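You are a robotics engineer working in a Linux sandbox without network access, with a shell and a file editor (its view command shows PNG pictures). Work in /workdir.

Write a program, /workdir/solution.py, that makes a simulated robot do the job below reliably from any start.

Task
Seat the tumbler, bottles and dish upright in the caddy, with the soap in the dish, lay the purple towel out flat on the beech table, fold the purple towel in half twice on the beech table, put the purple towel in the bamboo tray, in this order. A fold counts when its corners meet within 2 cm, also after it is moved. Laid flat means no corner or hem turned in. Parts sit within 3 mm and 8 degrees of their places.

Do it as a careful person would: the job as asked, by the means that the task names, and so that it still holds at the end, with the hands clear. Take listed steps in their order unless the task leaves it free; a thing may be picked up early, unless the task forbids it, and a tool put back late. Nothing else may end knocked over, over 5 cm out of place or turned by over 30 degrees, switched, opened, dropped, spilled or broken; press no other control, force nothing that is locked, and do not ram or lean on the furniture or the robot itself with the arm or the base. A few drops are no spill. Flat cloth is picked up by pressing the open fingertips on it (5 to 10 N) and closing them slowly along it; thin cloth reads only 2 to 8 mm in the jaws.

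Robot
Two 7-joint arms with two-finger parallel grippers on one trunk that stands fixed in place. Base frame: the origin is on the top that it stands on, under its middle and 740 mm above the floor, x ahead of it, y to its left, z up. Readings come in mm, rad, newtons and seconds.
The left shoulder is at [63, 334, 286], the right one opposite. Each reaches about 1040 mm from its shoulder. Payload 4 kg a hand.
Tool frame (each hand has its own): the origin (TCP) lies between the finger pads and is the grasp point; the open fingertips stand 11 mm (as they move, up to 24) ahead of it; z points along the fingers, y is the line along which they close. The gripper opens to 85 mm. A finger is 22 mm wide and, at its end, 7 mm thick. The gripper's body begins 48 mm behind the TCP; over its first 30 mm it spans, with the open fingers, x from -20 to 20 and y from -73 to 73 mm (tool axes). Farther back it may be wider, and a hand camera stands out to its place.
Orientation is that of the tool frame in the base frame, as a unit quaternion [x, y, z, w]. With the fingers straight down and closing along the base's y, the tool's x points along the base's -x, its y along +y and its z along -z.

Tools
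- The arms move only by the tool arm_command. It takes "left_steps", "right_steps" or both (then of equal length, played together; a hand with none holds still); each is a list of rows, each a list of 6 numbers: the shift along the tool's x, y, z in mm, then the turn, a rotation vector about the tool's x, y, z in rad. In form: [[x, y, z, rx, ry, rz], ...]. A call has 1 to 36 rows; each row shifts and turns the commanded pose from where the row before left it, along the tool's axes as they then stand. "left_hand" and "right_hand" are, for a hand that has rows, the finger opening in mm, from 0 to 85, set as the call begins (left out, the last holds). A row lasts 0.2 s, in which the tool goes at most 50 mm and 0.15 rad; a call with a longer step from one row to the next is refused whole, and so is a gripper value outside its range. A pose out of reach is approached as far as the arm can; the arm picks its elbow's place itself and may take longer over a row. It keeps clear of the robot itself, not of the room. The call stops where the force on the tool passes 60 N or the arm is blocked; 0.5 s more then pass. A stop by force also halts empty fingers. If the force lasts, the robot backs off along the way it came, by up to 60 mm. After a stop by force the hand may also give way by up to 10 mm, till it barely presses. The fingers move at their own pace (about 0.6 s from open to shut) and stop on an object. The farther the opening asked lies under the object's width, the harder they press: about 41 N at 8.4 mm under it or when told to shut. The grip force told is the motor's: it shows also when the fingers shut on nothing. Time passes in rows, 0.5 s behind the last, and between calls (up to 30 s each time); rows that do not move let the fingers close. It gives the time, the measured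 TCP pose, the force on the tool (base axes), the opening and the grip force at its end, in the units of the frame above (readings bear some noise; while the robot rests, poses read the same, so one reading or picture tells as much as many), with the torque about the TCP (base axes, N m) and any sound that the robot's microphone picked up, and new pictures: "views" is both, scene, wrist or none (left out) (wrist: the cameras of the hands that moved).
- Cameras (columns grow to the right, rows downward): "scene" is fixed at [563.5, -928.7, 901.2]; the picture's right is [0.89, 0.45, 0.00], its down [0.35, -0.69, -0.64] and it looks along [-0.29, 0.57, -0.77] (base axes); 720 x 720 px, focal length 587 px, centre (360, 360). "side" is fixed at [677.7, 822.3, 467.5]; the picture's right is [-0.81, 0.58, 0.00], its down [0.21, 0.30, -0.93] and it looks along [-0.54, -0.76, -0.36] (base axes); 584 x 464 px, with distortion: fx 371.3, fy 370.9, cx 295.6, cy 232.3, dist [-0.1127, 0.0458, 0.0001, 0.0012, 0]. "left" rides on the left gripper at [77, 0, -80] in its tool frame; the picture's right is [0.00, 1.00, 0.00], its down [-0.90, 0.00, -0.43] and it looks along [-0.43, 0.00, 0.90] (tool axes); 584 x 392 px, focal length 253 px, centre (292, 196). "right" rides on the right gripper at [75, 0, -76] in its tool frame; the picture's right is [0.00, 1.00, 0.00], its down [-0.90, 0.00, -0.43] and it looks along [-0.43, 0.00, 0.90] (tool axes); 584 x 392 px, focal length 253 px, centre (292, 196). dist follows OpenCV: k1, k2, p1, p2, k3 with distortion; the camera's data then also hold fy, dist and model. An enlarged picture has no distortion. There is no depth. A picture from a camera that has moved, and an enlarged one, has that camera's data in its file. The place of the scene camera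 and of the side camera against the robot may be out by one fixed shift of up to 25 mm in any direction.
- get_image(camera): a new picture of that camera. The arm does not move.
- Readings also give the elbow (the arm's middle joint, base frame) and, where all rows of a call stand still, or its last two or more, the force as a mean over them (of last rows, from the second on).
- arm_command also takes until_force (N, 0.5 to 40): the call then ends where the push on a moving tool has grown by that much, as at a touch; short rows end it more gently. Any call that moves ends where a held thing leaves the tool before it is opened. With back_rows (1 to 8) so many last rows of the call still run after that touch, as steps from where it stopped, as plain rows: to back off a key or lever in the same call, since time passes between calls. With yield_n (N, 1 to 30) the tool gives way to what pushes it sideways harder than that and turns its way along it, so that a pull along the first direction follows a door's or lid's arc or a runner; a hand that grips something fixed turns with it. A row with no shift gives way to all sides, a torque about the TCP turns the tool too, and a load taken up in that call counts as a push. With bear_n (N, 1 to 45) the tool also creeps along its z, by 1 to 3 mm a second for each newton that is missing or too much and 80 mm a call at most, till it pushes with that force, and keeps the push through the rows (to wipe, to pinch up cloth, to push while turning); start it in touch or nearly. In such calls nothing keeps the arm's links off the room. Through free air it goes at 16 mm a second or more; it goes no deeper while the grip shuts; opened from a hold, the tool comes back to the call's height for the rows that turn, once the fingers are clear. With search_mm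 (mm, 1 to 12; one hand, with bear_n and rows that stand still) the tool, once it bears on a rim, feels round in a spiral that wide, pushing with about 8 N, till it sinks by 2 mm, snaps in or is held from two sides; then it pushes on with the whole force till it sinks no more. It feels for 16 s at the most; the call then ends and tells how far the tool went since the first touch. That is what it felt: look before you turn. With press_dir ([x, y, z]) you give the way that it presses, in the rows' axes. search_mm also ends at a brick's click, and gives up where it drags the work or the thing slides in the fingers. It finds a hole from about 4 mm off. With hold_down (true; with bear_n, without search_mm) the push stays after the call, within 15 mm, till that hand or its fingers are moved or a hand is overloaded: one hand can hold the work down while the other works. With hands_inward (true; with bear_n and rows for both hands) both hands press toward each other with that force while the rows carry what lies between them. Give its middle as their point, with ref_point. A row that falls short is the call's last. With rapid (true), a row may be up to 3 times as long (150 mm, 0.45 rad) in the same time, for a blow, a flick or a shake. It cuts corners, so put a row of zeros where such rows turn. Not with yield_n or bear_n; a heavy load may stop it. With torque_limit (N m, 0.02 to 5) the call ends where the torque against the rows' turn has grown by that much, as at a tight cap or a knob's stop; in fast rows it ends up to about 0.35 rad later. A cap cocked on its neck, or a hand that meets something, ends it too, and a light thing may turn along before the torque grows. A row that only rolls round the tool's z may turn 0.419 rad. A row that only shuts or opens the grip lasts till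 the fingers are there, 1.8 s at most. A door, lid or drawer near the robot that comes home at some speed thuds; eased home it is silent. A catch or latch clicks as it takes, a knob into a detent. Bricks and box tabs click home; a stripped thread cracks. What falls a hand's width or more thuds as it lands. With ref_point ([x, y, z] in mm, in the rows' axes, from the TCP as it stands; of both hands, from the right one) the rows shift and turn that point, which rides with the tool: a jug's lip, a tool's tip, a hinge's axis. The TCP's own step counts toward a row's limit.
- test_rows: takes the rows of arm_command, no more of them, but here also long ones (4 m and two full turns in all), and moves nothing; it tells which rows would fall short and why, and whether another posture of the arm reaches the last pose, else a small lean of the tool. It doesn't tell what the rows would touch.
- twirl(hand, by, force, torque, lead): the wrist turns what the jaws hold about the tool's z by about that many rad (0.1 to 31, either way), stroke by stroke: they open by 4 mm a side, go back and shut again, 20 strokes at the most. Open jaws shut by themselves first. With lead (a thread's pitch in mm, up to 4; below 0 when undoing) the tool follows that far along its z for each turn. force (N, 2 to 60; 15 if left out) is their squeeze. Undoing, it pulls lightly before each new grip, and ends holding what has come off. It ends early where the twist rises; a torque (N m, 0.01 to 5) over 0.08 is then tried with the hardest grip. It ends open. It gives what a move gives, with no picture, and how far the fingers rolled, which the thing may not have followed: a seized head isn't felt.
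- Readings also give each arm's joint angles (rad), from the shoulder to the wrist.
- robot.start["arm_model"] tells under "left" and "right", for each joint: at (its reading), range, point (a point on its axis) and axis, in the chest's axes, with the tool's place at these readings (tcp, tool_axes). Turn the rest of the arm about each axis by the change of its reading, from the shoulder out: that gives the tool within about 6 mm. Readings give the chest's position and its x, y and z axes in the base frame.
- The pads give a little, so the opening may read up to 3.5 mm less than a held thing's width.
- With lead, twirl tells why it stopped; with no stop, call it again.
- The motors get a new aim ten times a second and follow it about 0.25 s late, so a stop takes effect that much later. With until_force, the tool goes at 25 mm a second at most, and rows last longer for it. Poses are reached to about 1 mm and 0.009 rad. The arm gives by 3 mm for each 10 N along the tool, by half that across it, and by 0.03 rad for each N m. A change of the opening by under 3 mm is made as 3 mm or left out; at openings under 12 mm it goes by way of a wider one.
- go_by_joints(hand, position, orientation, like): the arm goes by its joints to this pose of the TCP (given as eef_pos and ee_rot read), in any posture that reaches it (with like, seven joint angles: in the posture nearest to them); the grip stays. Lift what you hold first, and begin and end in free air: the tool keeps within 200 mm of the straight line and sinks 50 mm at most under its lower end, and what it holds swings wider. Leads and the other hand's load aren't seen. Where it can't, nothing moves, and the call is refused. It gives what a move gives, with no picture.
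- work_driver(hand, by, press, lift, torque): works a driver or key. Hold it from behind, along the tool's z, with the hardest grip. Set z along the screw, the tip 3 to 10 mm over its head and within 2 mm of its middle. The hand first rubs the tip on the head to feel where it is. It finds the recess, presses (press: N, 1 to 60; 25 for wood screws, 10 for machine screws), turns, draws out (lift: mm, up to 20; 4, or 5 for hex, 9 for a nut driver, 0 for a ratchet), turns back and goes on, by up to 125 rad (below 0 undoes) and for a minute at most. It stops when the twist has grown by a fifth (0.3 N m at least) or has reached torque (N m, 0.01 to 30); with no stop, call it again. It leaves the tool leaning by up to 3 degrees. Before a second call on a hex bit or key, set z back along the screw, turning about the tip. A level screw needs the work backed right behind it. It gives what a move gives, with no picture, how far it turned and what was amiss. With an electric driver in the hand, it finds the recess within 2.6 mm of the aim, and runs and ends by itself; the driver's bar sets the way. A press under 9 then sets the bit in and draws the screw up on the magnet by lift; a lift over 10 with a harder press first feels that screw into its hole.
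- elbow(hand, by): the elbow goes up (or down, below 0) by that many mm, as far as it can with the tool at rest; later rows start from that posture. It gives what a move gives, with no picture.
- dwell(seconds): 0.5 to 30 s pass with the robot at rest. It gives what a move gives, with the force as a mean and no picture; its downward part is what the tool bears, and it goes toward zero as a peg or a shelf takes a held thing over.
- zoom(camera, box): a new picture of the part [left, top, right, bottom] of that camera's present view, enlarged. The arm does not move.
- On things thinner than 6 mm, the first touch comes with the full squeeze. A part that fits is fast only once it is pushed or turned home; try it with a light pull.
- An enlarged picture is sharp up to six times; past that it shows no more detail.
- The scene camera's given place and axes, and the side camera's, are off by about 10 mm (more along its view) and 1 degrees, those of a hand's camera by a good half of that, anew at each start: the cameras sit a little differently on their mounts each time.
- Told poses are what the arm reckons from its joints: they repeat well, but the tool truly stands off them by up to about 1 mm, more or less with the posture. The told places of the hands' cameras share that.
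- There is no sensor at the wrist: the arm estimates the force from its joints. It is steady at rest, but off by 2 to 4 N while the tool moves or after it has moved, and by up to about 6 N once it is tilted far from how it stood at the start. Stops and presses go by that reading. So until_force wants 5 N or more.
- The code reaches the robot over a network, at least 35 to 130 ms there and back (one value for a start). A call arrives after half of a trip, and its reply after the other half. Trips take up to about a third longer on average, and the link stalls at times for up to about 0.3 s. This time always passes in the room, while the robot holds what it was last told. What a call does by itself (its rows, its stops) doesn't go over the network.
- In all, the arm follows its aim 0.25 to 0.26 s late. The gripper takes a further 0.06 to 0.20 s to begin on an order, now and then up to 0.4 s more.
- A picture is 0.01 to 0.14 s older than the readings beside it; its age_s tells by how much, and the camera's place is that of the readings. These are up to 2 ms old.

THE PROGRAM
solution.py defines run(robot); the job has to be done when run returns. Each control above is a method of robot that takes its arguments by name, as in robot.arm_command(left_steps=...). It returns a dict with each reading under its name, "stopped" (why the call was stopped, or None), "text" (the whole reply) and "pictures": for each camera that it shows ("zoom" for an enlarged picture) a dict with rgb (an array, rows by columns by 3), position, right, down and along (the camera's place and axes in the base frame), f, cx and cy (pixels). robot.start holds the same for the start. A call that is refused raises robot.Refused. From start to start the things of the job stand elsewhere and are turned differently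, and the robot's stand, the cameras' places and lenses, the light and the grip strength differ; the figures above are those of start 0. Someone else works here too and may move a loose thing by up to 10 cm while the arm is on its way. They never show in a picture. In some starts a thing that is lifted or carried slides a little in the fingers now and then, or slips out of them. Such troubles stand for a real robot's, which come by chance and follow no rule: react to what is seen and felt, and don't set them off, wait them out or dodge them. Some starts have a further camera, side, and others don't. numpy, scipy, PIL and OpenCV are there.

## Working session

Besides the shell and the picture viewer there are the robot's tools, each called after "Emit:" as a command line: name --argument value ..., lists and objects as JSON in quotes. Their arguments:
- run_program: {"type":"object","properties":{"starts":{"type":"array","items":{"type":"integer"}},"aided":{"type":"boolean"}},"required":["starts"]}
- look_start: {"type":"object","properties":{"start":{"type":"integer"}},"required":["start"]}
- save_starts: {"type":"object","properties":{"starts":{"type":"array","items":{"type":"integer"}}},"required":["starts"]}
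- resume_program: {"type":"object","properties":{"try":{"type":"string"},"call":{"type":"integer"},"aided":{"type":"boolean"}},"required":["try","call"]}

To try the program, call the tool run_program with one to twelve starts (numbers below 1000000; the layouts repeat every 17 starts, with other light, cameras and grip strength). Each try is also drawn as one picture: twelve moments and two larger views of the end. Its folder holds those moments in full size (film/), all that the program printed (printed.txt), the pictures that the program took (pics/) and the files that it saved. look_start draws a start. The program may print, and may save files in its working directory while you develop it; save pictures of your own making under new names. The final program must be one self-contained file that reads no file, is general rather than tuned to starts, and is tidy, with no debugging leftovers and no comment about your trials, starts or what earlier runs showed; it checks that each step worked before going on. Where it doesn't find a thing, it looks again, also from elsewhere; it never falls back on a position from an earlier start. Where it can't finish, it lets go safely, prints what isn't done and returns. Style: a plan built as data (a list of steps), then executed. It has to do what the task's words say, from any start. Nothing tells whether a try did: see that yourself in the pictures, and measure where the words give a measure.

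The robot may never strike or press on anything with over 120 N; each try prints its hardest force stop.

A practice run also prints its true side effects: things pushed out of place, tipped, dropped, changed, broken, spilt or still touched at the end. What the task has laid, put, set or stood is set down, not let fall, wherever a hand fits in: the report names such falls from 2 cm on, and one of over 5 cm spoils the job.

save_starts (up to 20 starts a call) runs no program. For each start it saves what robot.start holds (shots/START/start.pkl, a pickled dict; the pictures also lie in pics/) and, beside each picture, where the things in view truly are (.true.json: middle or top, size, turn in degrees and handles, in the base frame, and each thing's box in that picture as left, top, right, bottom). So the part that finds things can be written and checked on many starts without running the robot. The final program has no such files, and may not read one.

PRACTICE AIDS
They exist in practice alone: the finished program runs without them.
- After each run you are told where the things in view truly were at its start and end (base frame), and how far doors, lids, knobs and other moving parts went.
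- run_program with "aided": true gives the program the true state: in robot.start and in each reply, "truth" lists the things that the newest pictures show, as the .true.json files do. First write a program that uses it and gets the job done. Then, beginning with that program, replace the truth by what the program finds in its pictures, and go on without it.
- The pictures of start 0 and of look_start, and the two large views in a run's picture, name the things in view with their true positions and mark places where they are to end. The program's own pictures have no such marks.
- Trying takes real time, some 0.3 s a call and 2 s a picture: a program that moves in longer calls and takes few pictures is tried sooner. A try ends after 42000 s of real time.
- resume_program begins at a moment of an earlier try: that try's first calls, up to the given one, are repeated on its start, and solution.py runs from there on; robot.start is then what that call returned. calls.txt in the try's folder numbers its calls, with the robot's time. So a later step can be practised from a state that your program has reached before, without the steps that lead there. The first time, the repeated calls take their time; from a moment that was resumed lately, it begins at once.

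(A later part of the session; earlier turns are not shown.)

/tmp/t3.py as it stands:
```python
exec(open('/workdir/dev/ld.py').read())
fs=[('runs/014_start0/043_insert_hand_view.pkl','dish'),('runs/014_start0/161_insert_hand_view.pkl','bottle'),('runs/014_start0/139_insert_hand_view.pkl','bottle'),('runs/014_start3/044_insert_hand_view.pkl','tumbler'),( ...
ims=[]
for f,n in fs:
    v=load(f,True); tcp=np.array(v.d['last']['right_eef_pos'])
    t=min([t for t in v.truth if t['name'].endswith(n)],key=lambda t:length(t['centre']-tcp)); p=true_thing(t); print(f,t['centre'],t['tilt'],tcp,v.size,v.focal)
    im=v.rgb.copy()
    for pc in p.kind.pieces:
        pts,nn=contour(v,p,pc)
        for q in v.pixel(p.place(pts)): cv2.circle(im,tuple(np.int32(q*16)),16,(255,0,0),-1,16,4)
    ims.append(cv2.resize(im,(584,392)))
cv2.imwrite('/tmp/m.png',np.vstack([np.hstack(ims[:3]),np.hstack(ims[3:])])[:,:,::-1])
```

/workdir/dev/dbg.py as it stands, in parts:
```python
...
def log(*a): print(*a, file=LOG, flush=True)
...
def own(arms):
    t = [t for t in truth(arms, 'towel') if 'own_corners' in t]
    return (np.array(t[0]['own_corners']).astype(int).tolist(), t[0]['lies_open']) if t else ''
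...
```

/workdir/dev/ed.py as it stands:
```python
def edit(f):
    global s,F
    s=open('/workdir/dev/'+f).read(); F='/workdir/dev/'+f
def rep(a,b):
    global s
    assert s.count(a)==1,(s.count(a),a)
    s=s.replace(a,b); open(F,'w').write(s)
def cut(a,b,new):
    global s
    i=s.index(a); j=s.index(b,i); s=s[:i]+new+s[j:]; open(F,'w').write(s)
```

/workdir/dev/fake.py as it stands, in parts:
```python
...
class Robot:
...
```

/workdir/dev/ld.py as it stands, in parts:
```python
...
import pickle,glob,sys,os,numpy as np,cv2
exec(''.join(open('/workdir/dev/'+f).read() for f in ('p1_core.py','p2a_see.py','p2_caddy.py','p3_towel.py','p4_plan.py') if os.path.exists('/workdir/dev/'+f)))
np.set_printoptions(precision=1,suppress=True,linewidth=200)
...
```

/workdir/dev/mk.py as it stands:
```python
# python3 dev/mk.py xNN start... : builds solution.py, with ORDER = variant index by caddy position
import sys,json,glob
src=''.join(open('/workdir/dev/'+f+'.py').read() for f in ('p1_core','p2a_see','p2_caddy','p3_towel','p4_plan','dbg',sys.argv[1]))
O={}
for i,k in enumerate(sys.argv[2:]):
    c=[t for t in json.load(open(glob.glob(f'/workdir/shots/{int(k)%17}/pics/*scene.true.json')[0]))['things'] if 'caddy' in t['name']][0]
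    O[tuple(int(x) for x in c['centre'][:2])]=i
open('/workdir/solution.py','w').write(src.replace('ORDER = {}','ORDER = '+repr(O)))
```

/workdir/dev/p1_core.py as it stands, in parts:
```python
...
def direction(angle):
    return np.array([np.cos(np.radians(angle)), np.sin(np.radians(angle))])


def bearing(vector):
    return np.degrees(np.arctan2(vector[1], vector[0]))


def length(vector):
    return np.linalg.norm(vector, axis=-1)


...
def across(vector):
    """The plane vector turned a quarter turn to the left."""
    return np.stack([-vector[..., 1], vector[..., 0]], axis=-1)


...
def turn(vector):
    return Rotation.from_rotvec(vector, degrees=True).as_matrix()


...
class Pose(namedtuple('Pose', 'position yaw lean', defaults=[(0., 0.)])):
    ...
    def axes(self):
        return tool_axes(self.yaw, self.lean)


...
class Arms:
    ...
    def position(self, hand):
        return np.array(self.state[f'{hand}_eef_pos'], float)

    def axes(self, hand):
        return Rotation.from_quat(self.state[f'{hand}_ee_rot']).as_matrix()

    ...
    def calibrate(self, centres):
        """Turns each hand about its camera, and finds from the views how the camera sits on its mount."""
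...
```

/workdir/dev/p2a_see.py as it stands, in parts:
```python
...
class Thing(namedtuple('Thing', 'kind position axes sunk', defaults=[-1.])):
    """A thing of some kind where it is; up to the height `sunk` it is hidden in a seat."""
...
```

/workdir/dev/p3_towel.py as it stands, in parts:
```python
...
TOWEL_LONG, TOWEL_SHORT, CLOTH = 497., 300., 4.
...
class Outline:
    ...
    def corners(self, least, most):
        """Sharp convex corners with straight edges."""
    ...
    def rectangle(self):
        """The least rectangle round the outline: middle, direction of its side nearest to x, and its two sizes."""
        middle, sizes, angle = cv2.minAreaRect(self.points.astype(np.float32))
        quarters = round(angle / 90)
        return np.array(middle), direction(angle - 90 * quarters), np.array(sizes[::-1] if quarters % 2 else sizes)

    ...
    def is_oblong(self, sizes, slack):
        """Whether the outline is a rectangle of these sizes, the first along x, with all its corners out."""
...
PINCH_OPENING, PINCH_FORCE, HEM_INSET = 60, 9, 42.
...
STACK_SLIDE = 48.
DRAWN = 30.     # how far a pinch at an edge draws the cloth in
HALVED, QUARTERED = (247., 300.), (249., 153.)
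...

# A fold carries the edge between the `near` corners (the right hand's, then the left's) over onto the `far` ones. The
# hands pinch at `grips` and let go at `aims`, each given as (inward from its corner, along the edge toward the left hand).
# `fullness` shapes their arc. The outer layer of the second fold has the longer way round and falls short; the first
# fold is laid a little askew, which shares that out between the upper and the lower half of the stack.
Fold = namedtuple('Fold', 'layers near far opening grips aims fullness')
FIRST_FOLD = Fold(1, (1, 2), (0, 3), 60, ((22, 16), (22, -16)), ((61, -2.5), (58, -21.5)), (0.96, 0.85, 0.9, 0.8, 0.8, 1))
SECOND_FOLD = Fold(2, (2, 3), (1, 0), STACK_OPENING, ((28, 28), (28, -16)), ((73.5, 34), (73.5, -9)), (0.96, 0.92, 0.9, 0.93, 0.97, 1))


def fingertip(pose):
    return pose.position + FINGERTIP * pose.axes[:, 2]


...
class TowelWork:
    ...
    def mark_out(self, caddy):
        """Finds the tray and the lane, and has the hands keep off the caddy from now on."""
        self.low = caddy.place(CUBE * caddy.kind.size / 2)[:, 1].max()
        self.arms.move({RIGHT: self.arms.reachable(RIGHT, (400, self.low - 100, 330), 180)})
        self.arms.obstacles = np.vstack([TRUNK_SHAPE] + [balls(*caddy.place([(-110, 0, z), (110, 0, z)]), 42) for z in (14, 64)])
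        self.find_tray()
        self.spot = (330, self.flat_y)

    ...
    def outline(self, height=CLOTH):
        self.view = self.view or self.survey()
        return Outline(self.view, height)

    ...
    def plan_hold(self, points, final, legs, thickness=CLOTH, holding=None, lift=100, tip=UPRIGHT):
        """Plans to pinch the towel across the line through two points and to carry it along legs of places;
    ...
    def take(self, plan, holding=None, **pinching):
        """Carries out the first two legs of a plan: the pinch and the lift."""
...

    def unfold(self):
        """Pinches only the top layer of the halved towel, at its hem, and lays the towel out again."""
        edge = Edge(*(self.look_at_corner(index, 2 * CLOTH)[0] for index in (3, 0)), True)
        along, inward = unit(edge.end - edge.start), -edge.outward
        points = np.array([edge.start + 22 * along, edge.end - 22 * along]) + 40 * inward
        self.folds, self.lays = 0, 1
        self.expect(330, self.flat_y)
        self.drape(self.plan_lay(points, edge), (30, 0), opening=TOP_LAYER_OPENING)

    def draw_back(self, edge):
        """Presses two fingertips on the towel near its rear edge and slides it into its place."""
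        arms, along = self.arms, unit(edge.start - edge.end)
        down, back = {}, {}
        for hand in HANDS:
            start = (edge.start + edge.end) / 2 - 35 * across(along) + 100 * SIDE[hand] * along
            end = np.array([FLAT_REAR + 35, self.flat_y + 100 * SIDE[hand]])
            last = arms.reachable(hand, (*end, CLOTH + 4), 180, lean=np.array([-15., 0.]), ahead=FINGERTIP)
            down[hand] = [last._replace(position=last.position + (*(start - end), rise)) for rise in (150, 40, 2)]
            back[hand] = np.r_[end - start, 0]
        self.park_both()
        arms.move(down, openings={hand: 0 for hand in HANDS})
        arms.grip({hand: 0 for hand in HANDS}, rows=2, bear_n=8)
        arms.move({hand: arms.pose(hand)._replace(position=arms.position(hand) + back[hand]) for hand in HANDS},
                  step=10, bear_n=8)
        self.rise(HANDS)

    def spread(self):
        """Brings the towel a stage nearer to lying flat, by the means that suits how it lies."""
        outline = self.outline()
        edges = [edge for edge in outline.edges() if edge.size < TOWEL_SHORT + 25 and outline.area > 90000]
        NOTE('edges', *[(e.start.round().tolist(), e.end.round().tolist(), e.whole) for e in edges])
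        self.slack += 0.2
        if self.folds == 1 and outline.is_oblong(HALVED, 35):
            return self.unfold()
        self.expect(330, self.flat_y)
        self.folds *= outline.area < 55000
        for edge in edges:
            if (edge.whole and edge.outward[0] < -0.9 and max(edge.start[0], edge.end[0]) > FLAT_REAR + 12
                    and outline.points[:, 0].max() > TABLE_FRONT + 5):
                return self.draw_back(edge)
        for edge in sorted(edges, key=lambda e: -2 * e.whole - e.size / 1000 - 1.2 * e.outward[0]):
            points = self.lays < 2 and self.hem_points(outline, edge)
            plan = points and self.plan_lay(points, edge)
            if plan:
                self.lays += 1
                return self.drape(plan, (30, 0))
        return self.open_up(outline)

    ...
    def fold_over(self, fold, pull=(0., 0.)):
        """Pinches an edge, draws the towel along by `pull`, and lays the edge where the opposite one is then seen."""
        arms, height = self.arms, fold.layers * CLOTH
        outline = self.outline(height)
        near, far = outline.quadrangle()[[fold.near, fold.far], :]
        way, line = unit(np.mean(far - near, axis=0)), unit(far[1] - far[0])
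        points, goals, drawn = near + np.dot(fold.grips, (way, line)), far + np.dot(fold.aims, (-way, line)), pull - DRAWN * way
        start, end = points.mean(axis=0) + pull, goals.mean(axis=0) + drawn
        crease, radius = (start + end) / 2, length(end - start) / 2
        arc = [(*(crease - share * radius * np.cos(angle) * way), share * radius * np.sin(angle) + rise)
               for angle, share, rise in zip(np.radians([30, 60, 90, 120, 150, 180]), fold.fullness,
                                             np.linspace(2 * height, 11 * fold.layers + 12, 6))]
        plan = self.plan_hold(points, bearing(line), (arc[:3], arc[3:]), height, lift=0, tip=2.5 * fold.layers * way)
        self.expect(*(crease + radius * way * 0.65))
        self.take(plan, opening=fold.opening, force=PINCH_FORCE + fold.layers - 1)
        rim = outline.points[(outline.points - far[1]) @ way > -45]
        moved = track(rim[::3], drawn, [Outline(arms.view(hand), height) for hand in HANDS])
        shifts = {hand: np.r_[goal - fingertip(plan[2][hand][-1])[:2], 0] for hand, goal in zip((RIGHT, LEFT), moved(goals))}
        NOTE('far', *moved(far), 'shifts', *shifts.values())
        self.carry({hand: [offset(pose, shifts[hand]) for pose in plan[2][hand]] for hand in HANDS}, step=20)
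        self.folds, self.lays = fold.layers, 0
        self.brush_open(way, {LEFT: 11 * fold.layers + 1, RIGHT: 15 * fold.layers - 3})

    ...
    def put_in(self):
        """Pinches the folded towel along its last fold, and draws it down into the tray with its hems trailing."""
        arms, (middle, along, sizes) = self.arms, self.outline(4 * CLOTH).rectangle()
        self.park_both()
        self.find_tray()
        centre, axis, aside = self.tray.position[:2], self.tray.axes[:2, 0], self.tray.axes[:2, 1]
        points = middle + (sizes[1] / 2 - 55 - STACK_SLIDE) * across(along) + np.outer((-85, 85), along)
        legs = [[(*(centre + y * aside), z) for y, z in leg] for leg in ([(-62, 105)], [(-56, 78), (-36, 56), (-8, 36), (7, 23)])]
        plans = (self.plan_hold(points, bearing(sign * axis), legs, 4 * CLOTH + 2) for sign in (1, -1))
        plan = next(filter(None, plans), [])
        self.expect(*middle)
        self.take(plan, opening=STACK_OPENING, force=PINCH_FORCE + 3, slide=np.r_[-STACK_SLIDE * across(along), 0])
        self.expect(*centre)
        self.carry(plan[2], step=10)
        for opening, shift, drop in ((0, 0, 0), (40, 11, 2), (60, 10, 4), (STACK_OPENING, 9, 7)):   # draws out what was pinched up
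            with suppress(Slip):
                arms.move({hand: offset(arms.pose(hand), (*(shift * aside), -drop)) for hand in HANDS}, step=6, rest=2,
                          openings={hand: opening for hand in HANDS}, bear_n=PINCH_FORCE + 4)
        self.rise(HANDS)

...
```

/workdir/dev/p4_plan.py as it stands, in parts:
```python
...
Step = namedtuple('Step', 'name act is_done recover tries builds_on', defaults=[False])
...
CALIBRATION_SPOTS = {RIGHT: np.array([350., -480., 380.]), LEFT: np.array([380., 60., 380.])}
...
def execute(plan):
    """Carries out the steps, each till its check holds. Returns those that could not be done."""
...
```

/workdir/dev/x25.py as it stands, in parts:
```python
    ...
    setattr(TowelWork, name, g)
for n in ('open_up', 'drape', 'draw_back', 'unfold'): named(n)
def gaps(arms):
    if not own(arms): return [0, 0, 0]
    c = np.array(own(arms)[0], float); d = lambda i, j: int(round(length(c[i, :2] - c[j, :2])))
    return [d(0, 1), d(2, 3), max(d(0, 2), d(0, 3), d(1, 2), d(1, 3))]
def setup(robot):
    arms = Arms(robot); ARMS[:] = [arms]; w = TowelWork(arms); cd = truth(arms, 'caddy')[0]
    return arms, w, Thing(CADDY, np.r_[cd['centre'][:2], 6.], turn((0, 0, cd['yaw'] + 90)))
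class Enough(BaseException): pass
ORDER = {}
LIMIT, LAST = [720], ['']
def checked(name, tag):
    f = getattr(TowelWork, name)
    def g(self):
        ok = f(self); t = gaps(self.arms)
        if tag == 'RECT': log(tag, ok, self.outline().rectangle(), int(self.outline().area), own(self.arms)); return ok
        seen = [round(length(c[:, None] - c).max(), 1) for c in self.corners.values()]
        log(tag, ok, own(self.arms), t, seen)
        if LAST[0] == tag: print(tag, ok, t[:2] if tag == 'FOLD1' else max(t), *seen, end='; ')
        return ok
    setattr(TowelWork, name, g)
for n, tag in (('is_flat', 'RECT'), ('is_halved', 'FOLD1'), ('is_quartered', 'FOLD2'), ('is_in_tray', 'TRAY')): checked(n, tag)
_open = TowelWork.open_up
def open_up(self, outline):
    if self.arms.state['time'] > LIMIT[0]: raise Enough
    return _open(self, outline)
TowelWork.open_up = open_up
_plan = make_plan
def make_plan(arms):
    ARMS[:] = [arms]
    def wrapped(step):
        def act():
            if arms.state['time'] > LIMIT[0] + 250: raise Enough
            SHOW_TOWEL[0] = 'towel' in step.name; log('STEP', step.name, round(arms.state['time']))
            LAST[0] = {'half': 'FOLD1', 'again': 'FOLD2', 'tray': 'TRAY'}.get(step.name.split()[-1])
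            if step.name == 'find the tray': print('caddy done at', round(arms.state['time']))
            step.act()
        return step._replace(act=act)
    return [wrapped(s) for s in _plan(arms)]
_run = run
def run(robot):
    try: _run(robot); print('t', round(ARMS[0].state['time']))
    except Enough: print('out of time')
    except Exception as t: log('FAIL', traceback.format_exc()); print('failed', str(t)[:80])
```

```bash
cd /workdir; cp dev/p3_towel.py dev/old/p3_x25.py; cat > /tmp/e1.py <<'E'
exec(open('/workdir/dev/ed.py').read()); edit('p3_towel.py')
cut("# A fold carries the edge between", "def fingertip", '''# A fold carries the edge between the `near` corners (the right hand's, then the left's) over onto the `far` ones. The
# hands pinch at `grips` and let go at `aims`, each given as (inward from its corner, along the edge toward the left hand).
# They `slide` inward as they shut, so that the layers aren't dragged over each other, and `fullness` shapes their arc.
# The outer layer of the second fold has the longer way round and falls short; the first fold is laid a little askew,
# which shares that out between the upper and the lower half of the stack.
Fold = namedtuple('Fold', 'layers near far opening slide grips aims fullness')
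FIRST_FOLD = Fold(1, (1, 2), (0, 3), 60, 0, ((24.5, 16), (24.5, -16)), ((68, 5), (60, -18)), (0.96, 0.85, 0.9, 0.8, 0.8, 1))
SECOND_FOLD = Fold(2, (2, 3), (1, 0), 80, 36, ((28, 28), (28, -16)), ((73.5, 34), (73.5, -9)), (0.96, 0.92, 0.9, 0.93, 0.97, 1))


''')
rep("""        points, goals, drawn = near + np.dot(fold.grips, (way, line)), far + np.dot(fold.aims, (-way, line)), pull - DRAWN * way
""", """        points, goals = near + np.dot(fold.grips, (way, line)) + fold.slide * way, far + np.dot(fold.aims, (-way, line))
        drawn = pull + (fold.slide - DRAWN) * way
""")
rep("self.take(plan, opening=fold.opening, force=PINCH_FORCE + fold.layers - 1)", "self.take(plan, opening=fold.opening, force=PINCH_FORCE + fold.layers - 1, slide=np.r_[fold.slide * way, 0])")
cut("    def unfold(self):", "    def draw_back", "")
rep("""        if self.folds == 1 and outline.is_oblong(HALVED, 35):
            return self.unfold()
""", "")
E
cat dev/ed.py; python3 /tmp/e1.py; diff dev/old/p3_x25.py dev/p3_towel.py; grep -n "folds" dev/p3_towel.py
```

```text
def edit(f):
    global s,F
    s=open('/workdir/dev/'+f).read(); F='/workdir/dev/'+f
def rep(a,b):
    global s
    assert s.count(a)==1,(s.count(a),a)
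    s=s.replace(a,b); open(F,'w').write(s)
def cut(a,b,new):
    global s
    i=s.index(a); j=s.index(b,i); s=s[:i]+new+s[j:]; open(F,'w').write(s)
242,246c242,247
< # `fullness` shapes their arc. The outer layer of the second fold has the longer way round and falls short; the first
< # fold is laid a little askew, which shares that out between the upper and the lower half of the stack.
< Fold = namedtuple('Fold', 'layers near far opening grips aims fullness')
< FIRST_FOLD = Fold(1, (1, 2), (0, 3), 60, ((22, 16), (22, -16)), ((61, -2.5), (58, -21.5)), (0.96, 0.85, 0.9, 0.8, 0.8, 1))
< SECOND_FOLD = Fold(2, (2, 3), (1, 0), STACK_OPENING, ((28, 28), (28, -16)), ((73.5, 34), (73.5, -9)), (0.96, 0.92, 0.9, 0.93, 0.97, 1))
---
> # They `slide` inward as they shut, so that the layers aren't dragged over each other, and `fullness` shapes their arc.
> # The outer layer of the second fold has the longer way round and falls short; the first fold is laid a little askew,
> # which shares that out between the upper and the lower half of the stack.
> Fold = namedtuple('Fold', 'layers near far opening slide grips aims fullness')
> FIRST_FOLD = Fold(1, (1, 2), (0, 3), 60, 0, ((24.5, 16), (24.5, -16)), ((68, 5), (60, -18)), (0.96, 0.85, 0.9, 0.8, 0.8, 1))
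> SECOND_FOLD = Fold(2, (2, 3), (1, 0), 80, 36, ((28, 28), (28, -16)), ((73.5, 34), (73.5, -9)), (0.96, 0.92, 0.9, 0.93, 0.97, 1))
629,637d629
<     def unfold(self):
<         """Pinches only the top layer of the halved towel, at its hem, and lays the towel out again."""
<         edge = Edge(*(self.look_at_corner(index, 2 * CLOTH)[0] for index in (3, 0)), True)
<         along, inward = unit(edge.end - edge.start), -edge.outward
<         points = np.array([edge.start + 22 * along, edge.end - 22 * along]) + 40 * inward
<         self.folds, self.lays = 0, 1
<         self.expect(330, self.flat_y)
<         self.drape(self.plan_lay(points, edge), (30, 0), opening=TOP_LAYER_OPENING)
< 
661,662d652
<         if self.folds == 1 and outline.is_oblong(HALVED, 35):
<             return self.unfold()
690c680,681
<         points, goals, drawn = near + np.dot(fold.grips, (way, line)), far + np.dot(fold.aims, (-way, line)), pull - DRAWN * way
---
>         points, goals = near + np.dot(fold.grips, (way, line)) + fold.slide * way, far + np.dot(fold.aims, (-way, line))
>         drawn = pull + (fold.slide - DRAWN) * way
698c689
<         self.take(plan, opening=fold.opening, force=PINCH_FORCE + fold.layers - 1)
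---
>         self.take(plan, opening=fold.opening, force=PINCH_FORCE + fold.layers - 1, slide=np.r_[fold.slide * way, 0])
283:        self.folds = 0                          # how often it has been folded since it lay flat
440:        way, inset, height, opening = (225, 70, 18, TOP_LAYER_OPENING) if self.folds else (137 * self.hangs, 40, 12, PINCH_OPENING)
441:        self.hangs, self.lays, self.folds = self.hangs + (not self.folds), 0, 0
654:        self.folds *= outline.area < 55000
695:        self.folds, self.lays = fold.layers, 0
```

```bash
cd /tmp/dry; cat t3.py; cat t1.py | head -60
```

```text
import warnings; warnings.simplefilter("ignore")
import sys; sys.path[:0]=['/workdir','/workdir/dev']
import fake,solution as S,numpy as np,pickle,builtins
S.pickle=type('P',(),{'dump':staticmethod(lambda *a:0)}); S.cv2.imwrite=lambda *a:0; S.open=lambda *a:builtins.open('/dev/null','wb')
def true_thing(t):
    k=S.KINDS[t['name'].split()[-1]]; R=S.turn((0,0,t['yaw']+90))
    if t['tilt']==90: R=R@S.turn((0,90,0))
    return S.Thing(k,np.array(t['centre'])-k.size[2]/2*R[:,2],R)
S.align=lambda v,m:np.zeros(6); S.Arms.is_calibrated=lambda s:True
def fit(thing,views,doubt=None,*a,**k):
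    if doubt is S.SEAT_DOUBT: return thing,.9*any(thing.same(p) for p in CW[0].parts)
    return thing,.9
S.fit=fit; S.layer_corners=lambda v,c,*a:np.array([c,c+3]); S.scene=S.side=lambda a:None; S.LIMIT[0]=1e9
CW=[]; ci=S.CaddyWork.__init__
def init(s,a): ci(s,a); CW[:]=[s]
S.CaddyWork.__init__=init
class R(fake.Robot):
    def zoom(s,camera,box): r=s.get_image(camera); r['pictures']={'zoom':r['pictures'][camera]}; return r
    def arm_command(s,**k):
        r=super().arm_command(**k)
        if not S.SHOW_TOWEL[0]:
            r['right_grip_force']=s.st['right_grip_force']=20
            if 'right_hand' in k and len(k['right_steps'])==1: r['right_opening']=s.st['right_opening']=k['right_hand']+4
        return r
    size=(1,1)
W=S.TowelWork
def after(name,f):
    g=getattr(W,name)
    def h(w,*a): g(w,*a); f(w)
    setattr(W,name,h)
def put(size,mid,turn=0): r.size,r.mid,r.turn=size,mid,turn
after('mark_out',lambda w:put((380,300),(380,w.flat_y)))
after('spread',lambda w:put((497,297),(312,w.flat_y)))
after('fold_lengthwise',lambda w:put((250,297),(420,w.fold_y)))
after('fold_across',lambda w:put((250,150),(420,w.fold_y-50)))
after('put_in',lambda w:put((250,150),w.tray.position[:2],S.bearing(w.tray.axes[:,0])))
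for k in map(int,sys.argv[1:]):
    r=R(k); th=[true_thing(t) for t in r.start['truth'] if t['name'].split()[-1] in S.KINDS]; t=[x for x in r.start['truth'] if x['name']=='towel tray'][0]
    S.find_parts=lambda *v:th[1:]; S.find_rims=lambda kind,*k:(th[0],.9) if kind is S.CADDY else (S.Thing(S.TRAY,np.r_[t['top'][:2],0],S.turn((0,0,t['yaw']+90))),1)
    print('==',k); S.COUNT[0]=0; S.run(r); print(S.COUNT[0],'calls')
import warnings; warnings.simplefilter("ignore")
import sys; sys.path[:0]=['/workdir','/workdir/dev']
import fake, solution as S, numpy as np, traceback, builtins
S.pickle=type('P',(),{'dump':staticmethod(lambda *a:0)}); S.cv2.imwrite=lambda *a:0; S.open=lambda *a:builtins.open('/dev/null','wb')
fake.Robot.zoom=lambda s,camera,box: dict(s.st,pictures={'zoom':s.get_image(camera)['pictures'][camera]})
for k in map(int,sys.argv[1:]):
    r=fake.Robot(k); arms,w,cd=S.setup(r); t=[x for x in r.start['truth'] if x['name']=='towel tray'][0]
    S.find_rims=lambda *a:(S.Thing(S.TRAY,np.r_[t['top'][:2],0],S.turn((0,0,t['yaw']+90))),1)
    S.layer_corners=lambda v,c,*a:np.array([c,c+3]); S.LIMIT[0]=1e9; S.align=lambda v,m:np.zeros(6); S.scene=S.side=lambda a:None; S.print=lambda *a,**k:0
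    def T(name,f):
        try: return f()
        except S.Trouble as t: print('  TROUBLE',name,t,[ (x.name,x.lineno) for x in traceback.extract_tb(t.__traceback__)][2:-1]); w.put_down()
    T('cal',lambda:arms.calibrate(S.CALIBRATION_SPOTS)); T('mark',lambda:w.mark_out(cd)); low,high=w.low,w.high
    print('== start',k,round(low),round(high),round(w.flat_y),round(w.fold_y))
    def put(size,mid,turn=0): r.size,r.mid,r.turn=size,mid,turn; w.expect(*mid)
    put((300,200),(302,(low+high)/2-50))
    ob=w.lay_by_ear; import itertools; cy=itertools.cycle([1,1,1,.1]); S.Outline.seam=lambda *a:next(cy)
    def lbe():
        h=arms.position('right')[:2]; r.size=(500,300); r.turn=35; r.mid=h+(-5,-10)+250*S.direction(35)+150*S.direction(125)
        ob(); r.turn=0
    w.lay_by_ear=lbe
    T('open',w.spread)
    put((494,300),(312,w.flat_y)); T('forward',w.spread)
    put((490,300),(380,w.flat_y)); T('drag',w.spread)
    put((497,297),(312,w.flat_y)); assert w.is_flat(); T('fold1',w.fold_lengthwise); put((250,297),(420,w.fold_y)); 0
    put((250,297),(420,w.fold_y)); w.folds=1; T('unfold',w.spread); assert w.folds==0 and w.lays==1
    put((250,297),(420,w.fold_y)); assert w.is_halved(); T('fold2',w.fold_across)
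    for a in (0,12,-12):
        put((250,150),(420,w.fold_y-50),a); assert w.is_quartered(); 0; T(f'put{a}',w.put_in)
    put((250,150),t['top'][:2],t['yaw']-90); assert w.is_in_tray(); 0
    w.folds=2; T('out',lambda:w.hang_from(w.outline())); T('down',w.put_down); T('park',w.park_both); assert w.is_parked()
```

```bash
cd /workdir; cat > /tmp/e2.py <<'E'
exec(open('/workdir/dev/ed.py').read()); edit('p3_towel.py')
rep("        self.folds = 0                          # how often it has been folded since it lay flat\n","        self.folded = False\n")
rep("if self.folds else (137","if self.folded else (137")
rep("self.hangs, self.lays, self.folds = self.hangs + (not self.folds), 0, 0","self.hangs, self.lays, self.folded = self.hangs + (not self.folded), 0, False")
rep("self.folds *= outline.area < 55000","self.folded &= outline.area < 85000")
rep("self.folds, self.lays = fold.layers, 0","self.folded, self.lays = True, 0")
E
python3 /tmp/e2.py
sed -i "s/for n in ('open_up', 'drape', 'draw_back', 'unfold'): named(n)/for n in ('open_up', 'drape', 'draw_back'): named(n)/" dev/x25.py
python3 - <<'E'
s=open('/workdir/dev/x25.py').read()
head=s[:s.index("class Enough")]
open('/workdir/dev/x26.py','w').write(head+'''class Enough(BaseException): pass
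ORDER = {}
LIMIT, PASS, LAST = [345], [32], ['']
def checked(name, tag):
    f = getattr(TowelWork, name)
    def g(self):
        ok = f(self); t = gaps(self.arms); worst = max(t[:2]) if tag == 'FOLD1' else max(t)
        if tag == 'RECT': log(tag, ok, self.outline().rectangle(), int(self.outline().area), own(self.arms)); return ok
        if LAST[0] != tag: return ok
        seen = [round(length(c[:, None] - c).max(), 1) for c in self.corners.values()]
        log(tag, ok, own(self.arms), t, seen); print(tag, ok, t[:2] if tag == 'FOLD1' else max(t), *seen, end='; ')
        if tag == 'TRAY': raise Enough
        return ok or 0 < worst < PASS[0] and (tag != 'FOLD1' or t[2] > 250)
    setattr(TowelWork, name, g)
for n, tag in (('is_flat', 'RECT'), ('is_halved', 'FOLD1'), ('is_quartered', 'FOLD2'), ('is_in_tray', 'TRAY')): checked(n, tag)
def vary(v):
    global FIRST_FOLD, SECOND_FOLD
    SECOND_FOLD = SECOND_FOLD._replace(slide=(36, 48, 36, 48, 36, 26)[v])
    if v == 4: FIRST_FOLD = FIRST_FOLD._replace(aims=((66, 9), (62, -14)))
def run(robot):
    arms, w, caddy = setup(robot)
    vary(ORDER.get(tuple(int(x) for x in caddy.position[:2]), 0))
    def wrapped(step, tag):
        def act():
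            if tag == 'RECT' and arms.state['time'] > LIMIT[0] - 110 * (w.outline().area < 90000): raise Enough
            LAST[0] = tag; log('STEP', step.name, round(arms.state['time']))
            step.act()
        return step._replace(act=act)
    try:
        arms.calibrate(CALIBRATION_SPOTS); w.mark_out(caddy)
        execute([wrapped(s, tag) for s, tag in zip([
            Step('flat', w.spread, w.is_flat, w.put_down, 30), Step('fold 1', w.fold_lengthwise, w.is_halved, w.put_down, 8, True),
            Step('fold 2', w.fold_across, w.is_quartered, w.put_down, 8, True), Step('tray', w.put_in, w.is_in_tray, w.put_down, 6, True)],
            ('RECT', 'FOLD1', 'FOLD2', 'TRAY'))])
    except Enough: print('end', round(arms.state['time']))
    except Exception as t: log('FAIL', traceback.format_exc()); print('failed', str(t)[:80])
''')
E
cd /tmp/dry; sed -i "/T('unfold'/d; s/w.folds=2/w.folded=True/; s/put((250,150),(420,w.fold_y-50),a)/put((250,150),(420,w.fold_y-75),a)/" t1.py; cd /workdir; python3 dev/mk.py x26 12 13 14 15 16 5; cd /tmp/dry; time python3 t1.py 0 1 2 3 4 5 6 7 8 9 10 11 12 13 14 15 16 2>&1 | tail -50
```

```text
== start 0 -287 146 -60 -50
== start 1 -328 151 -60 -50
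== start 2 -329 151 -60 -50
== start 3 -284 152 -60 -50
== start 4 -423 60 -105 -132
  ELBOW right (-131, [114.0, -214.0, 484.0]) ['drape', 'take']
  TROUBLE put0 the hands cannot take this hold []
  TROUBLE put12 the hands cannot take this hold []
== start 5 -339 163 -60 -50
== start 6 -349 151 -60 -50
== start 7 -374 157 -60 -50
== start 8 -425 97 -68 -95
== start 9 -348 177 -60 -50
== start 10 -310 156 -60 -50
== start 11 -266 184 -60 -36
== start 12 -335 163 -60 -50
== start 13 -378 186 -60 -50
== start 14 -318 147 -60 -50
== start 15 -364 157 -60 -50
== start 16 -324 150 -60 -50
real	2m13.079s
user	2m8.768s
sys	0m4.515s
```

```bash
cd /tmp/dry; cat > t7.py <<'E'
import warnings; warnings.simplefilter("ignore")
import sys; sys.path[:0]=['/workdir','/workdir/dev']
import fake, solution as S, numpy as np, traceback, builtins
S.pickle=type('P',(),{'dump':staticmethod(lambda *a:0)}); S.cv2.imwrite=lambda *a:0; S.open=lambda *a:builtins.open('/dev/null','wb')
for k in map(int,sys.argv[1:]):
    r=fake.Robot(k); arms,w,cd=S.setup(r); t=[x for x in r.start['truth'] if x['name']=='towel tray'][0]
    S.find_rims=lambda *a:(S.Thing(S.TRAY,np.r_[t['top'][:2],0],S.turn((0,0,t['yaw']+90))),1)
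    w.mark_out(cd); print('start',k,w.low,w.high,w.tray.position,S.bearing(w.tray.axes[:,0]))
    centre, axis, aside = w.tray.position[:2], w.tray.axes[:2, 0], w.tray.axes[:2, 1]
    for x in (400,420,440):
      print(x,end=': ')
      for dy in (-40,-50,-60,-70,-80,-90,-100):
        res=''
        for a in (-8,0,8):
            along=S.direction(a); middle=np.array([x,w.fold_y+dy])
            points = middle + (153 / 2 - 55 - S.STACK_SLIDE) * S.across(along) + np.outer((-85, 85), along)
            legs = [[(*(centre + y * aside), z) for y, z in leg] for leg in ([(-62, 105)], [(-56, 78), (-36, 56), (-8, 36), (7, 23)])]
            res+=''.join('LR'[i] if w.plan_hold(points, S.bearing(sign * axis), legs, 18) else '-' for i,sign in enumerate((1,-1)))+','
        print(dy,res,end=' ')
      print()
    ab=w.abreast
    def abr(*a):
        try: return ab(*a)
        except S.Trouble as e: print('   ',a[2],a[4],e); raise
    if k==4:
        w.abreast=abr; middle=np.array([420,w.fold_y-75]); along=S.direction(0)
        points = middle + (153 / 2 - 55 - S.STACK_SLIDE) * S.across(along) + np.outer((-85, 85), along)
        for sign in (1,-1): print(sign); w.plan_hold(points, S.bearing(sign * axis), legs, 18)
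E
python3 t7.py 4 8 0
```

```text
start 4 -422.9621123784308 60.03313396253479 [400. 165.   0.] 1.9999999999999718
400: -40 LR,LR,L-, -50 LR,LR,L-, -60 LR,LR,L-, -70 LR,LR,--, -80 LR,-R,--, -90 LR,-R,--, -100 -R,--,--, 
420: -40 LR,LR,L-, -50 LR,L-,L-, -60 LR,L-,L-, -70 LR,L-,--, -80 LR,--,--, -90 LR,--,--, -100 -R,--,--, 
440: -40 LR,L-,L-, -50 LR,L-,L-, -60 LR,L-,L-, -70 LR,--,--, -80 LR,--,--, -90 LR,--,--, -100 --,--,--, 
1
    {'left': 0, 'right': 0} True the hands would touch
    {'left': 0, 'right': 180} True the hands would touch
    {'left': 180, 'right': 180} True the hands would touch
-1
    {'left': 0, 'right': 0} True the hands would touch
    {'left': 0, 'right': 180} True the hands would touch
    {'left': 180, 'right': 0} True the hands would touch
    {'left': 180, 'right': 180} True the hands would touch
start 8 -425.0 97.03313396253472 [407. 202.   0.] -2.0
400: -40 LR,LR,L-, -50 LR,LR,L-, -60 LR,LR,L-, -70 LR,LR,L-, -80 LR,LR,L-, -90 LR,LR,L-, -100 LR,LR,L-, 
420: -40 LR,LR,L-, -50 LR,LR,L-, -60 LR,LR,L-, -70 LR,LR,L-, -80 LR,LR,L-, -90 LR,L-,L-, -100 LR,L-,L-, 
440: -40 LR,LR,L-, -50 LR,LR,L-, -60 LR,LR,L-, -70 LR,L-,L-, -80 LR,L-,L-, -90 LR,L-,L-, -100 LR,L-,--, 
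start 0 -287.00344471271194 146.42344755157472 [390. 270.   0.] -9.999999999999998
400: -40 LR,LR,LR, -50 LR,LR,LR, -60 LR,LR,LR, -70 LR,LR,L-, -80 LR,LR,L-, -90 LR,LR,L-, -100 LR,LR,L-, 
420: -40 LR,LR,LR, -50 LR,LR,L-, -60 LR,LR,L-, -70 LR,LR,L-, -80 LR,LR,L-, -90 LR,LR,L-, -100 LR,LR,L-, 
440: -40 LR,LR,L-, -50 LR,LR,L-, -60 LR,LR,L-, -70 LR,LR,L-, -80 LR,LR,L-, -90 LR,LR,L-, -100 LR,LR,L-, 
```

```bash
cd /tmp/dry; sed -i 's/np.outer((-85, 85), along)/np.outer((-H, H), along)/; s/^for k in map/H=float(__import__("os").environ.get("H",85))\nfor k in map/; s/if k==4:/if 0:/' t7.py; H=95 python3 t7.py 4; H=105 python3 t7.py 4
```

```text
start 4 -422.9621123784308 60.03313396253479 [400. 165.   0.] 1.9999999999999718
400: -40 LR,LR,L-, -50 LR,LR,L-, -60 LR,LR,L-, -70 LR,L-,L-, -80 LR,L-,L-, -90 -R,--,--, -100 -R,--,--, 
420: -40 LR,LR,L-, -50 LR,LR,L-, -60 LR,LR,L-, -70 LR,L-,L-, -80 LR,L-,L-, -90 LR,--,--, -100 -R,--,--, 
440: -40 LR,L-,L-, -50 LR,L-,L-, -60 LR,L-,L-, -70 LR,L-,L-, -80 LR,L-,L-, -90 LR,--,--, -100 -R,--,--, 
start 4 -422.9621123784308 60.03313396253479 [400. 165.   0.] 1.9999999999999718
400: -40 LR,LR,L-, -50 LR,L-,L-, -60 LR,L-,L-, -70 LR,L-,L-, -80 LR,L-,L-, -90 -R,L-,L-, -100 --,--,L-, 
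420: -40 LR,LR,L-, -50 LR,L-,L-, -60 LR,L-,L-, -70 LR,L-,L-, -80 LR,L-,L-, -90 LR,L-,L-, -100 --,--,L-, 
440: -40 LR,LR,L-, -50 LR,L-,L-, -60 LR,L-,L-, -70 LR,L-,L-, -80 LR,L-,L-, -90 LR,L-,L-, -100 --,--,--, 
```

```bash
cd /workdir; cat > /tmp/e3.py <<'E'
exec(open('/workdir/dev/ed.py').read()); edit('p3_towel.py')
rep("""        points = middle + (sizes[1] / 2 - 55 - STACK_SLIDE) * across(along) + np.outer((-85, 85), along)
""","""        spot = middle + (sizes[1] / 2 - 55 - STACK_SLIDE) * across(along)
""")
rep("""        plans = (self.plan_hold(points, bearing(sign * axis), legs, 4 * CLOTH + 2) for sign in (1, -1))
""","""        plans = (self.plan_hold(spot + np.outer((-apart, apart), along), bearing(sign * axis), legs, 4 * CLOTH + 2)
                 for apart, sign in product((85, 95, 105), (1, -1)))
""")
E
python3 /tmp/e3.py; python3 dev/mk.py x26 12 13 14 15 16 5; cd /tmp/dry; python3 t1.py 4 12
```

```text
== start 4 -423 60 -105 -132
  ELBOW right (-131, [114.0, -214.0, 484.0]) ['drape', 'take']
== start 12 -335 163 -60 -50
```

Emit:
run_program --starts '[12,13,14,15,16,5]' --aided true

```text
start 12: the program ran to its end; ended at 316 s after 145 calls; force stops 0; side effects: none; picture: runs/028_start12/film.png
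truly, at the start (base frame, mm): bamboo caddy middle [350.0, -380.0, 22.0], turned 87.0 degrees; teal tumbler middle [196.0, -555.0, 48.0], turned 6.0 degrees; travel bottle middle [264.0, -472.0, 47.0], turned 180.0 degrees; travel bottle middle [161.0, -485.0, 15.0], turned 92.0 degrees; travel bottle middle [327.0, -528.0, 47.0], turned 143.0 degrees; china soap dish middle [528.0, -493.0, 15.0], turned 34.0 degrees; pink guest soap middle [391.0, -486.0, 20.0], turned 93.0 degrees; purple towel middle [302.0, -131.0, 22.0], its own corners [[408.0, -120.0, 3.0], [247.0, -200.0, 3.0], [180.0, -143.0, 14.0], [431.0, -62.0, 5.0]], 25% lying open; towel tray top [383.0, 265.0, 6.0], turned 91.0 degrees; boot dryer key middle [-136.0, -840.0, 190.0], slid to -0.0 (shut 0.0, open 4.0); grey parts board middle [365.0, -467.0, 3.0], turned 93.0 degrees
truly, at the end (base frame, mm): bamboo caddy middle [350.0, -380.0, 22.0], turned 87.0 degrees; teal tumbler middle [196.0, -555.0, 48.0], turned 6.0 degrees; travel bottle middle [264.0, -472.0, 47.0], turned 180.0 degrees; travel bottle middle [161.0, -485.0, 15.0], turned 92.0 degrees; travel bottle middle [327.0, -528.0, 47.0], turned 143.0 degrees; china soap dish middle [528.0, -493.0, 15.0], turned 34.0 degrees; pink guest soap middle [391.0, -486.0, 20.0], turned 93.0 degrees; purple towel middle [384.0, 274.0, 22.0], its own corners [[273.0, 222.0, 13.0], [278.0, 235.0, 9.0], [259.0, 210.0, 24.0], [272.0, 200.0, 19.0]], 25% lying open; beech table top [180.0, -105.0, 0.0], turned 90.0 degrees; towel tray top [383.0, 265.0, 6.0], turned 91.0 degrees; bamboo tray middle [383.0, 265.0, 18.0], turned 91.0 degrees; grey parts board middle [365.0, -467.0, 3.0], turned 93.0 degrees
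truly, parts that move: boot dryer key slides from 0 (shut) to 4 (open) mm: -0 at the start, -0 to -0 on the way, -0 at the end
open_up drape draw_back FOLD1 True [3, 9] 3.4 7.7; FOLD2 True 26 11.0; TRAY True 36 18.3; end 316

start 13: the program ran to its end; ended at 320 s after 142 calls; force stops 0; side effects: none; picture: runs/028_start13/film.png
truly, at the start (base frame, mm): bamboo caddy middle [379.0, -420.0, 22.0], turned 92.0 degrees; teal tumbler middle [237.0, -604.0, 48.0], turned 167.0 degrees; travel bottle middle [330.0, -505.0, 47.0], turned 92.0 degrees; travel bottle middle [233.0, -511.0, 47.0], turned -107.0 degrees; travel bottle middle [451.0, -638.0, 15.0], turned -175.0 degrees; china soap dish middle [524.0, -527.0, 15.0], turned 11.0 degrees; pink guest soap middle [415.0, -537.0, 20.0], turned 69.0 degrees; purple towel middle [302.0, -131.0, 22.0], its own corners [[408.0, -120.0, 3.0], [247.0, -200.0, 3.0], [180.0, -142.0, 14.0], [431.0, -62.0, 5.0]], 25% lying open; beech table top [180.0, -105.0, 0.0], turned 90.0 degrees; towel tray top [375.0, 288.0, 6.0], turned 91.0 degrees; grey parts board middle [381.0, -483.0, 3.0], turned 92.0 degrees
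truly, at the end (base frame, mm): bamboo caddy middle [379.0, -420.0, 22.0], turned 92.0 degrees; teal tumbler middle [237.0, -604.0, 48.0], turned 167.0 degrees; travel bottle middle [330.0, -505.0, 47.0], turned 92.0 degrees; travel bottle middle [233.0, -511.0, 47.0], turned -107.0 degrees; travel bottle middle [451.0, -638.0, 15.0], turned -175.0 degrees; china soap dish middle [524.0, -527.0, 15.0], turned 11.0 degrees; pink guest soap middle [415.0, -537.0, 20.0], turned 69.0 degrees; purple towel middle [374.0, 289.0, 25.0], its own corners [[256.0, 228.0, 15.0], [264.0, 233.0, 9.0], [252.0, 252.0, 32.0], [254.0, 227.0, 29.0]], 20% lying open; beech table top [180.0, -105.0, 0.0], turned 90.0 degrees; towel tray top [375.0, 288.0, 6.0], turned 91.0 degrees; bamboo tray middle [375.0, 288.0, 18.0], turned 91.0 degrees; grey parts board middle [381.0, -483.0, 3.0], turned 92.0 degrees
open_up drape draw_back FOLD1 True [8, 5] 3.9 6.9; FOLD2 False 26 26.9; TRAY False 25 26.7; end 319

start 14: the program ran to its end; ended at 274 s after 128 calls; force stops 0; side effects: none; picture: runs/028_start14/film.png
truly, at the start (base frame, mm): bamboo caddy middle [290.0, -367.0, 22.0], turned -85.0 degrees; teal tumbler middle [307.0, -508.0, 50.0], turned -112.0 degrees; travel bottle middle [474.0, -462.0, 47.0], turned -72.0 degrees; travel bottle middle [211.0, -461.0, 47.0], turned -110.0 degrees; travel bottle middle [195.0, -587.0, 41.0], turned 176.0 degrees; china soap dish middle [419.0, -588.0, 13.0], turned 42.0 degrees; pink guest soap middle [544.0, -587.0, 14.0], turned -56.0 degrees; purple towel middle [302.0, -131.0, 22.0], its own corners [[408.0, -120.0, 3.0], [247.0, -200.0, 3.0], [180.0, -143.0, 14.0], [431.0, -62.0, 5.0]], 25%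 lying open; beech table top [180.0, -105.0, 0.0], turned 90.0 degrees; towel tray top [383.0, 262.0, 6.0], turned 96.0 degrees; boot dryer key middle [-136.0, -840.0, 190.0], slid to -0.0 (shut 0.0, open 4.0); grey parts board middle [354.0, -460.0, 3.0], turned 99.0 degrees
truly, at the end (base frame, mm): bamboo caddy middle [290.0, -367.0, 22.0], turned -85.0 degrees; teal tumbler middle [307.0, -508.0, 50.0], turned -112.0 degrees; travel bottle middle [474.0, -462.0, 47.0], turned -72.0 degrees; travel bottle middle [211.0, -461.0, 47.0], turned -110.0 degrees; travel bottle middle [195.0, -587.0, 41.0], turned 176.0 degrees; china soap dish middle [419.0, -588.0, 13.0], turned 42.0 degrees; pink guest soap middle [544.0, -587.0, 14.0], turned -56.0 degrees; purple towel middle [405.0, -152.0, 11.0], its own corners [[300.0, -225.0, 8.0], [297.0, -217.0, 3.0], [303.0, -246.0, 21.0], [305.0, -262.0, 3.0]], 29% lying open; beech table top [180.0, -105.0, 0.0], turned 90.0 degrees; towel tray top [383.0, 262.0, 6.0], turned 96.0 degrees; bamboo tray middle [383.0, 262.0, 18.0], turned 96.0 degrees
truly, parts that move: boot dryer key slides from 0 (shut) to 4 (open) mm: -0 at the start, -0 to -0 on the way, -0 at the end
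open_up drape draw_back FOLD1 True [11, 16] 3.2 15.4; FOLD2 False 46; end 274

start 15: the program ran to its end; ended at 329 s after 147 calls; force stops 0; side effects: none; picture: runs/028_start15/film.png
truly, at the start (base frame, mm): bamboo caddy middle [369.0, -411.0, 22.0], turned 86.0 degrees; teal tumbler middle [183.0, -573.0, 48.0], turned -44.0 degrees; travel bottle middle [152.0, -488.0, 15.0], turned -92.0 degrees; travel bottle middle [267.0, -480.0, 47.0], turned 178.0 degrees; travel bottle middle [381.0, -561.0, 47.0], turned 86.0 degrees; china soap dish middle [296.0, -581.0, 14.0], turned -86.0 degrees; pink guest soap middle [455.0, -572.0, 20.0], turned 62.0 degrees; purple towel middle [302.0, -131.0, 22.0], its own corners [[408.0, -120.0, 3.0], [247.0, -200.0, 3.0], [180.0, -142.0, 14.0], [431.0, -62.0, 5.0]], 25% lying open; beech table top [180.0, -105.0, 0.0], turned 90.0 degrees; towel tray top [393.0, 283.0, 6.0], turned 79.0 degrees; boot dryer key middle [-136.0, -840.0, 190.0], slid to -0.0 (shut 0.0, open 4.0)
truly, at the end (base frame, mm): bamboo caddy middle [369.0, -411.0, 22.0], turned 86.0 degrees; teal tumbler middle [183.0, -573.0, 48.0], turned -44.0 degrees; travel bottle middle [152.0, -488.0, 15.0], turned -92.0 degrees; travel bottle middle [267.0, -480.0, 47.0], turned 178.0 degrees; travel bottle middle [381.0, -561.0, 47.0], turned 86.0 degrees; china soap dish middle [296.0, -581.0, 14.0], turned -86.0 degrees; pink guest soap middle [455.0, -572.0, 20.0], turned 62.0 degrees; purple towel middle [393.0, 284.0, 21.0], its own corners [[270.0, 251.0, 16.0], [267.0, 255.0, 9.0], [261.0, 256.0, 29.0], [263.0, 240.0, 26.0]], 25% lying open; beech table top [180.0, -105.0, 0.0], turned 90.0 degrees; towel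 tray top [393.0, 283.0, 6.0], turned 79.0 degrees; bamboo tray middle [393.0, 283.0, 18.0], turned 79.0 degrees; grey parts board middle [365.0, -474.0, 3.0], turned 86.0 degrees
truly, parts that move: boot dryer key slides from 0 (shut) to 4 (open) mm: -0 at the start, -0 to -0 on the way, -0 at the end
open_up drape draw_back FOLD1 True [10, 15] 9.2 15.8; FOLD2 True 19 10.4; TRAY True 16 17.8; end 329

start 16: the program ran to its end; ended at 332 s after 163 calls; force stops 0; side effects: none; picture: runs/028_start16/film.png
truly, at the start (base frame, mm): bamboo caddy middle [352.0, -383.0, 22.0], turned -81.0 degrees; teal tumbler middle [257.0, -577.0, 50.0], turned 104.0 degrees; travel bottle middle [311.0, -494.0, 47.0], turned 107.0 degrees; travel bottle middle [231.0, -516.0, 47.0], turned -50.0 degrees; travel bottle middle [375.0, -534.0, 47.0], turned 160.0 degrees; china soap dish middle [507.0, -496.0, 15.0], turned 126.0 degrees; pink guest soap middle [385.0, -471.0, 20.0], turned 107.0 degrees; purple towel middle [302.0, -131.0, 22.0], its own corners [[408.0, -120.0, 3.0], [247.0, -200.0, 3.0], [180.0, -142.0, 14.0], [431.0, -62.0, 5.0]], 25% lying open; beech table top [180.0, -105.0, 0.0], turned 90.0 degrees; towel tray top [371.0, 255.0, 6.0], turned 92.0 degrees; grey parts board middle [355.0, -460.0, 3.0], turned 107.0 degrees; bamboo tray middle [371.0, 255.0, 18.0], turned 92.0 degrees
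truly, at the end (base frame, mm): bamboo caddy middle [352.0, -383.0, 22.0], turned -81.0 degrees; teal tumbler middle [257.0, -577.0, 50.0], turned 104.0 degrees; travel bottle middle [311.0, -494.0, 47.0], turned 107.0 degrees; travel bottle middle [231.0, -516.0, 47.0], turned -50.0 degrees; travel bottle middle [375.0, -534.0, 47.0], turned 160.0 degrees; china soap dish middle [507.0, -496.0, 15.0], turned 126.0 degrees; pink guest soap middle [385.0, -471.0, 20.0], turned 107.0 degrees; purple towel middle [368.0, 259.0, 19.0], its own corners [[251.0, 188.0, 17.0], [255.0, 186.0, 9.0], [248.0, 213.0, 30.0], [251.0, 181.0, 23.0]], 25% lying open; beech table top [180.0, -105.0, 0.0], turned 90.0 degrees; towel tray top [371.0, 255.0, 6.0], turned 92.0 degrees; bamboo tray middle [371.0, 255.0, 18.0], turned 92.0 degrees; grey parts board middle [355.0, -460.0, 3.0], turned 107.0 degrees
open_up drape draw_back FOLD1 True [4, 5] 0.5 6.4; FOLD2 False 29 28.8; TRAY False 32 32.7; end 332

start 5: the program ran to its end; ended at 346 s after 162 calls; force stops 0; side effects: none; picture: runs/028_start5/film.png
truly, at the start (base frame, mm): bamboo caddy middle [277.0, -403.0, 22.0], turned 101.0 degrees; teal tumbler middle [189.0, -601.0, 48.0], turned -87.0 degrees; travel bottle middle [277.0, -512.0, 47.0], turned 110.0 degrees; travel bottle middle [311.0, -570.0, 47.0], turned 101.0 degrees; travel bottle middle [498.0, -469.0, 47.0], turned -6.0 degrees; china soap dish middle [471.0, -573.0, 14.0], turned -66.0 degrees; pink guest soap middle [374.0, -494.0, 20.0], turned 101.0 degrees; purple towel middle [302.0, -131.0, 22.0], its own corners [[408.0, -120.0, 3.0], [247.0, -200.0, 3.0], [180.0, -143.0, 14.0], [431.0, -62.0, 5.0]], 25%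 lying open; beech table top [180.0, -105.0, 0.0], turned 90.0 degrees; towel tray top [402.0, 273.0, 6.0], turned 94.0 degrees; grey parts board middle [345.0, -480.0, 3.0], turned 101.0 degrees; bamboo tray middle [402.0, 273.0, 18.0], turned 94.0 degrees
truly, at the end (base frame, mm): bamboo caddy middle [277.0, -403.0, 22.0], turned 101.0 degrees; teal tumbler middle [189.0, -601.0, 48.0], turned -87.0 degrees; travel bottle middle [277.0, -512.0, 47.0], turned 110.0 degrees; travel bottle middle [311.0, -570.0, 47.0], turned 101.0 degrees; travel bottle middle [498.0, -469.0, 47.0], turned -6.0 degrees; china soap dish middle [471.0, -573.0, 14.0], turned -66.0 degrees; pink guest soap middle [374.0, -494.0, 20.0], turned 101.0 degrees; purple towel middle [403.0, 268.0, 21.0], its own corners [[284.0, 206.0, 15.0], [294.0, 199.0, 9.0], [288.0, 211.0, 36.0], [284.0, 191.0, 27.0]], 23% lying open; beech table top [180.0, -105.0, 0.0], turned 90.0 degrees; towel tray top [402.0, 273.0, 6.0], turned 94.0 degrees; bamboo tray middle [402.0, 273.0, 18.0], turned 94.0 degrees; grey parts board middle [345.0, -480.0, 3.0], turned 101.0 degrees
open_up drape draw_back FOLD1 True [7, 11] 1.8 13.8; FOLD2 False 26; TRAY True 20 19.5; end 346
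```

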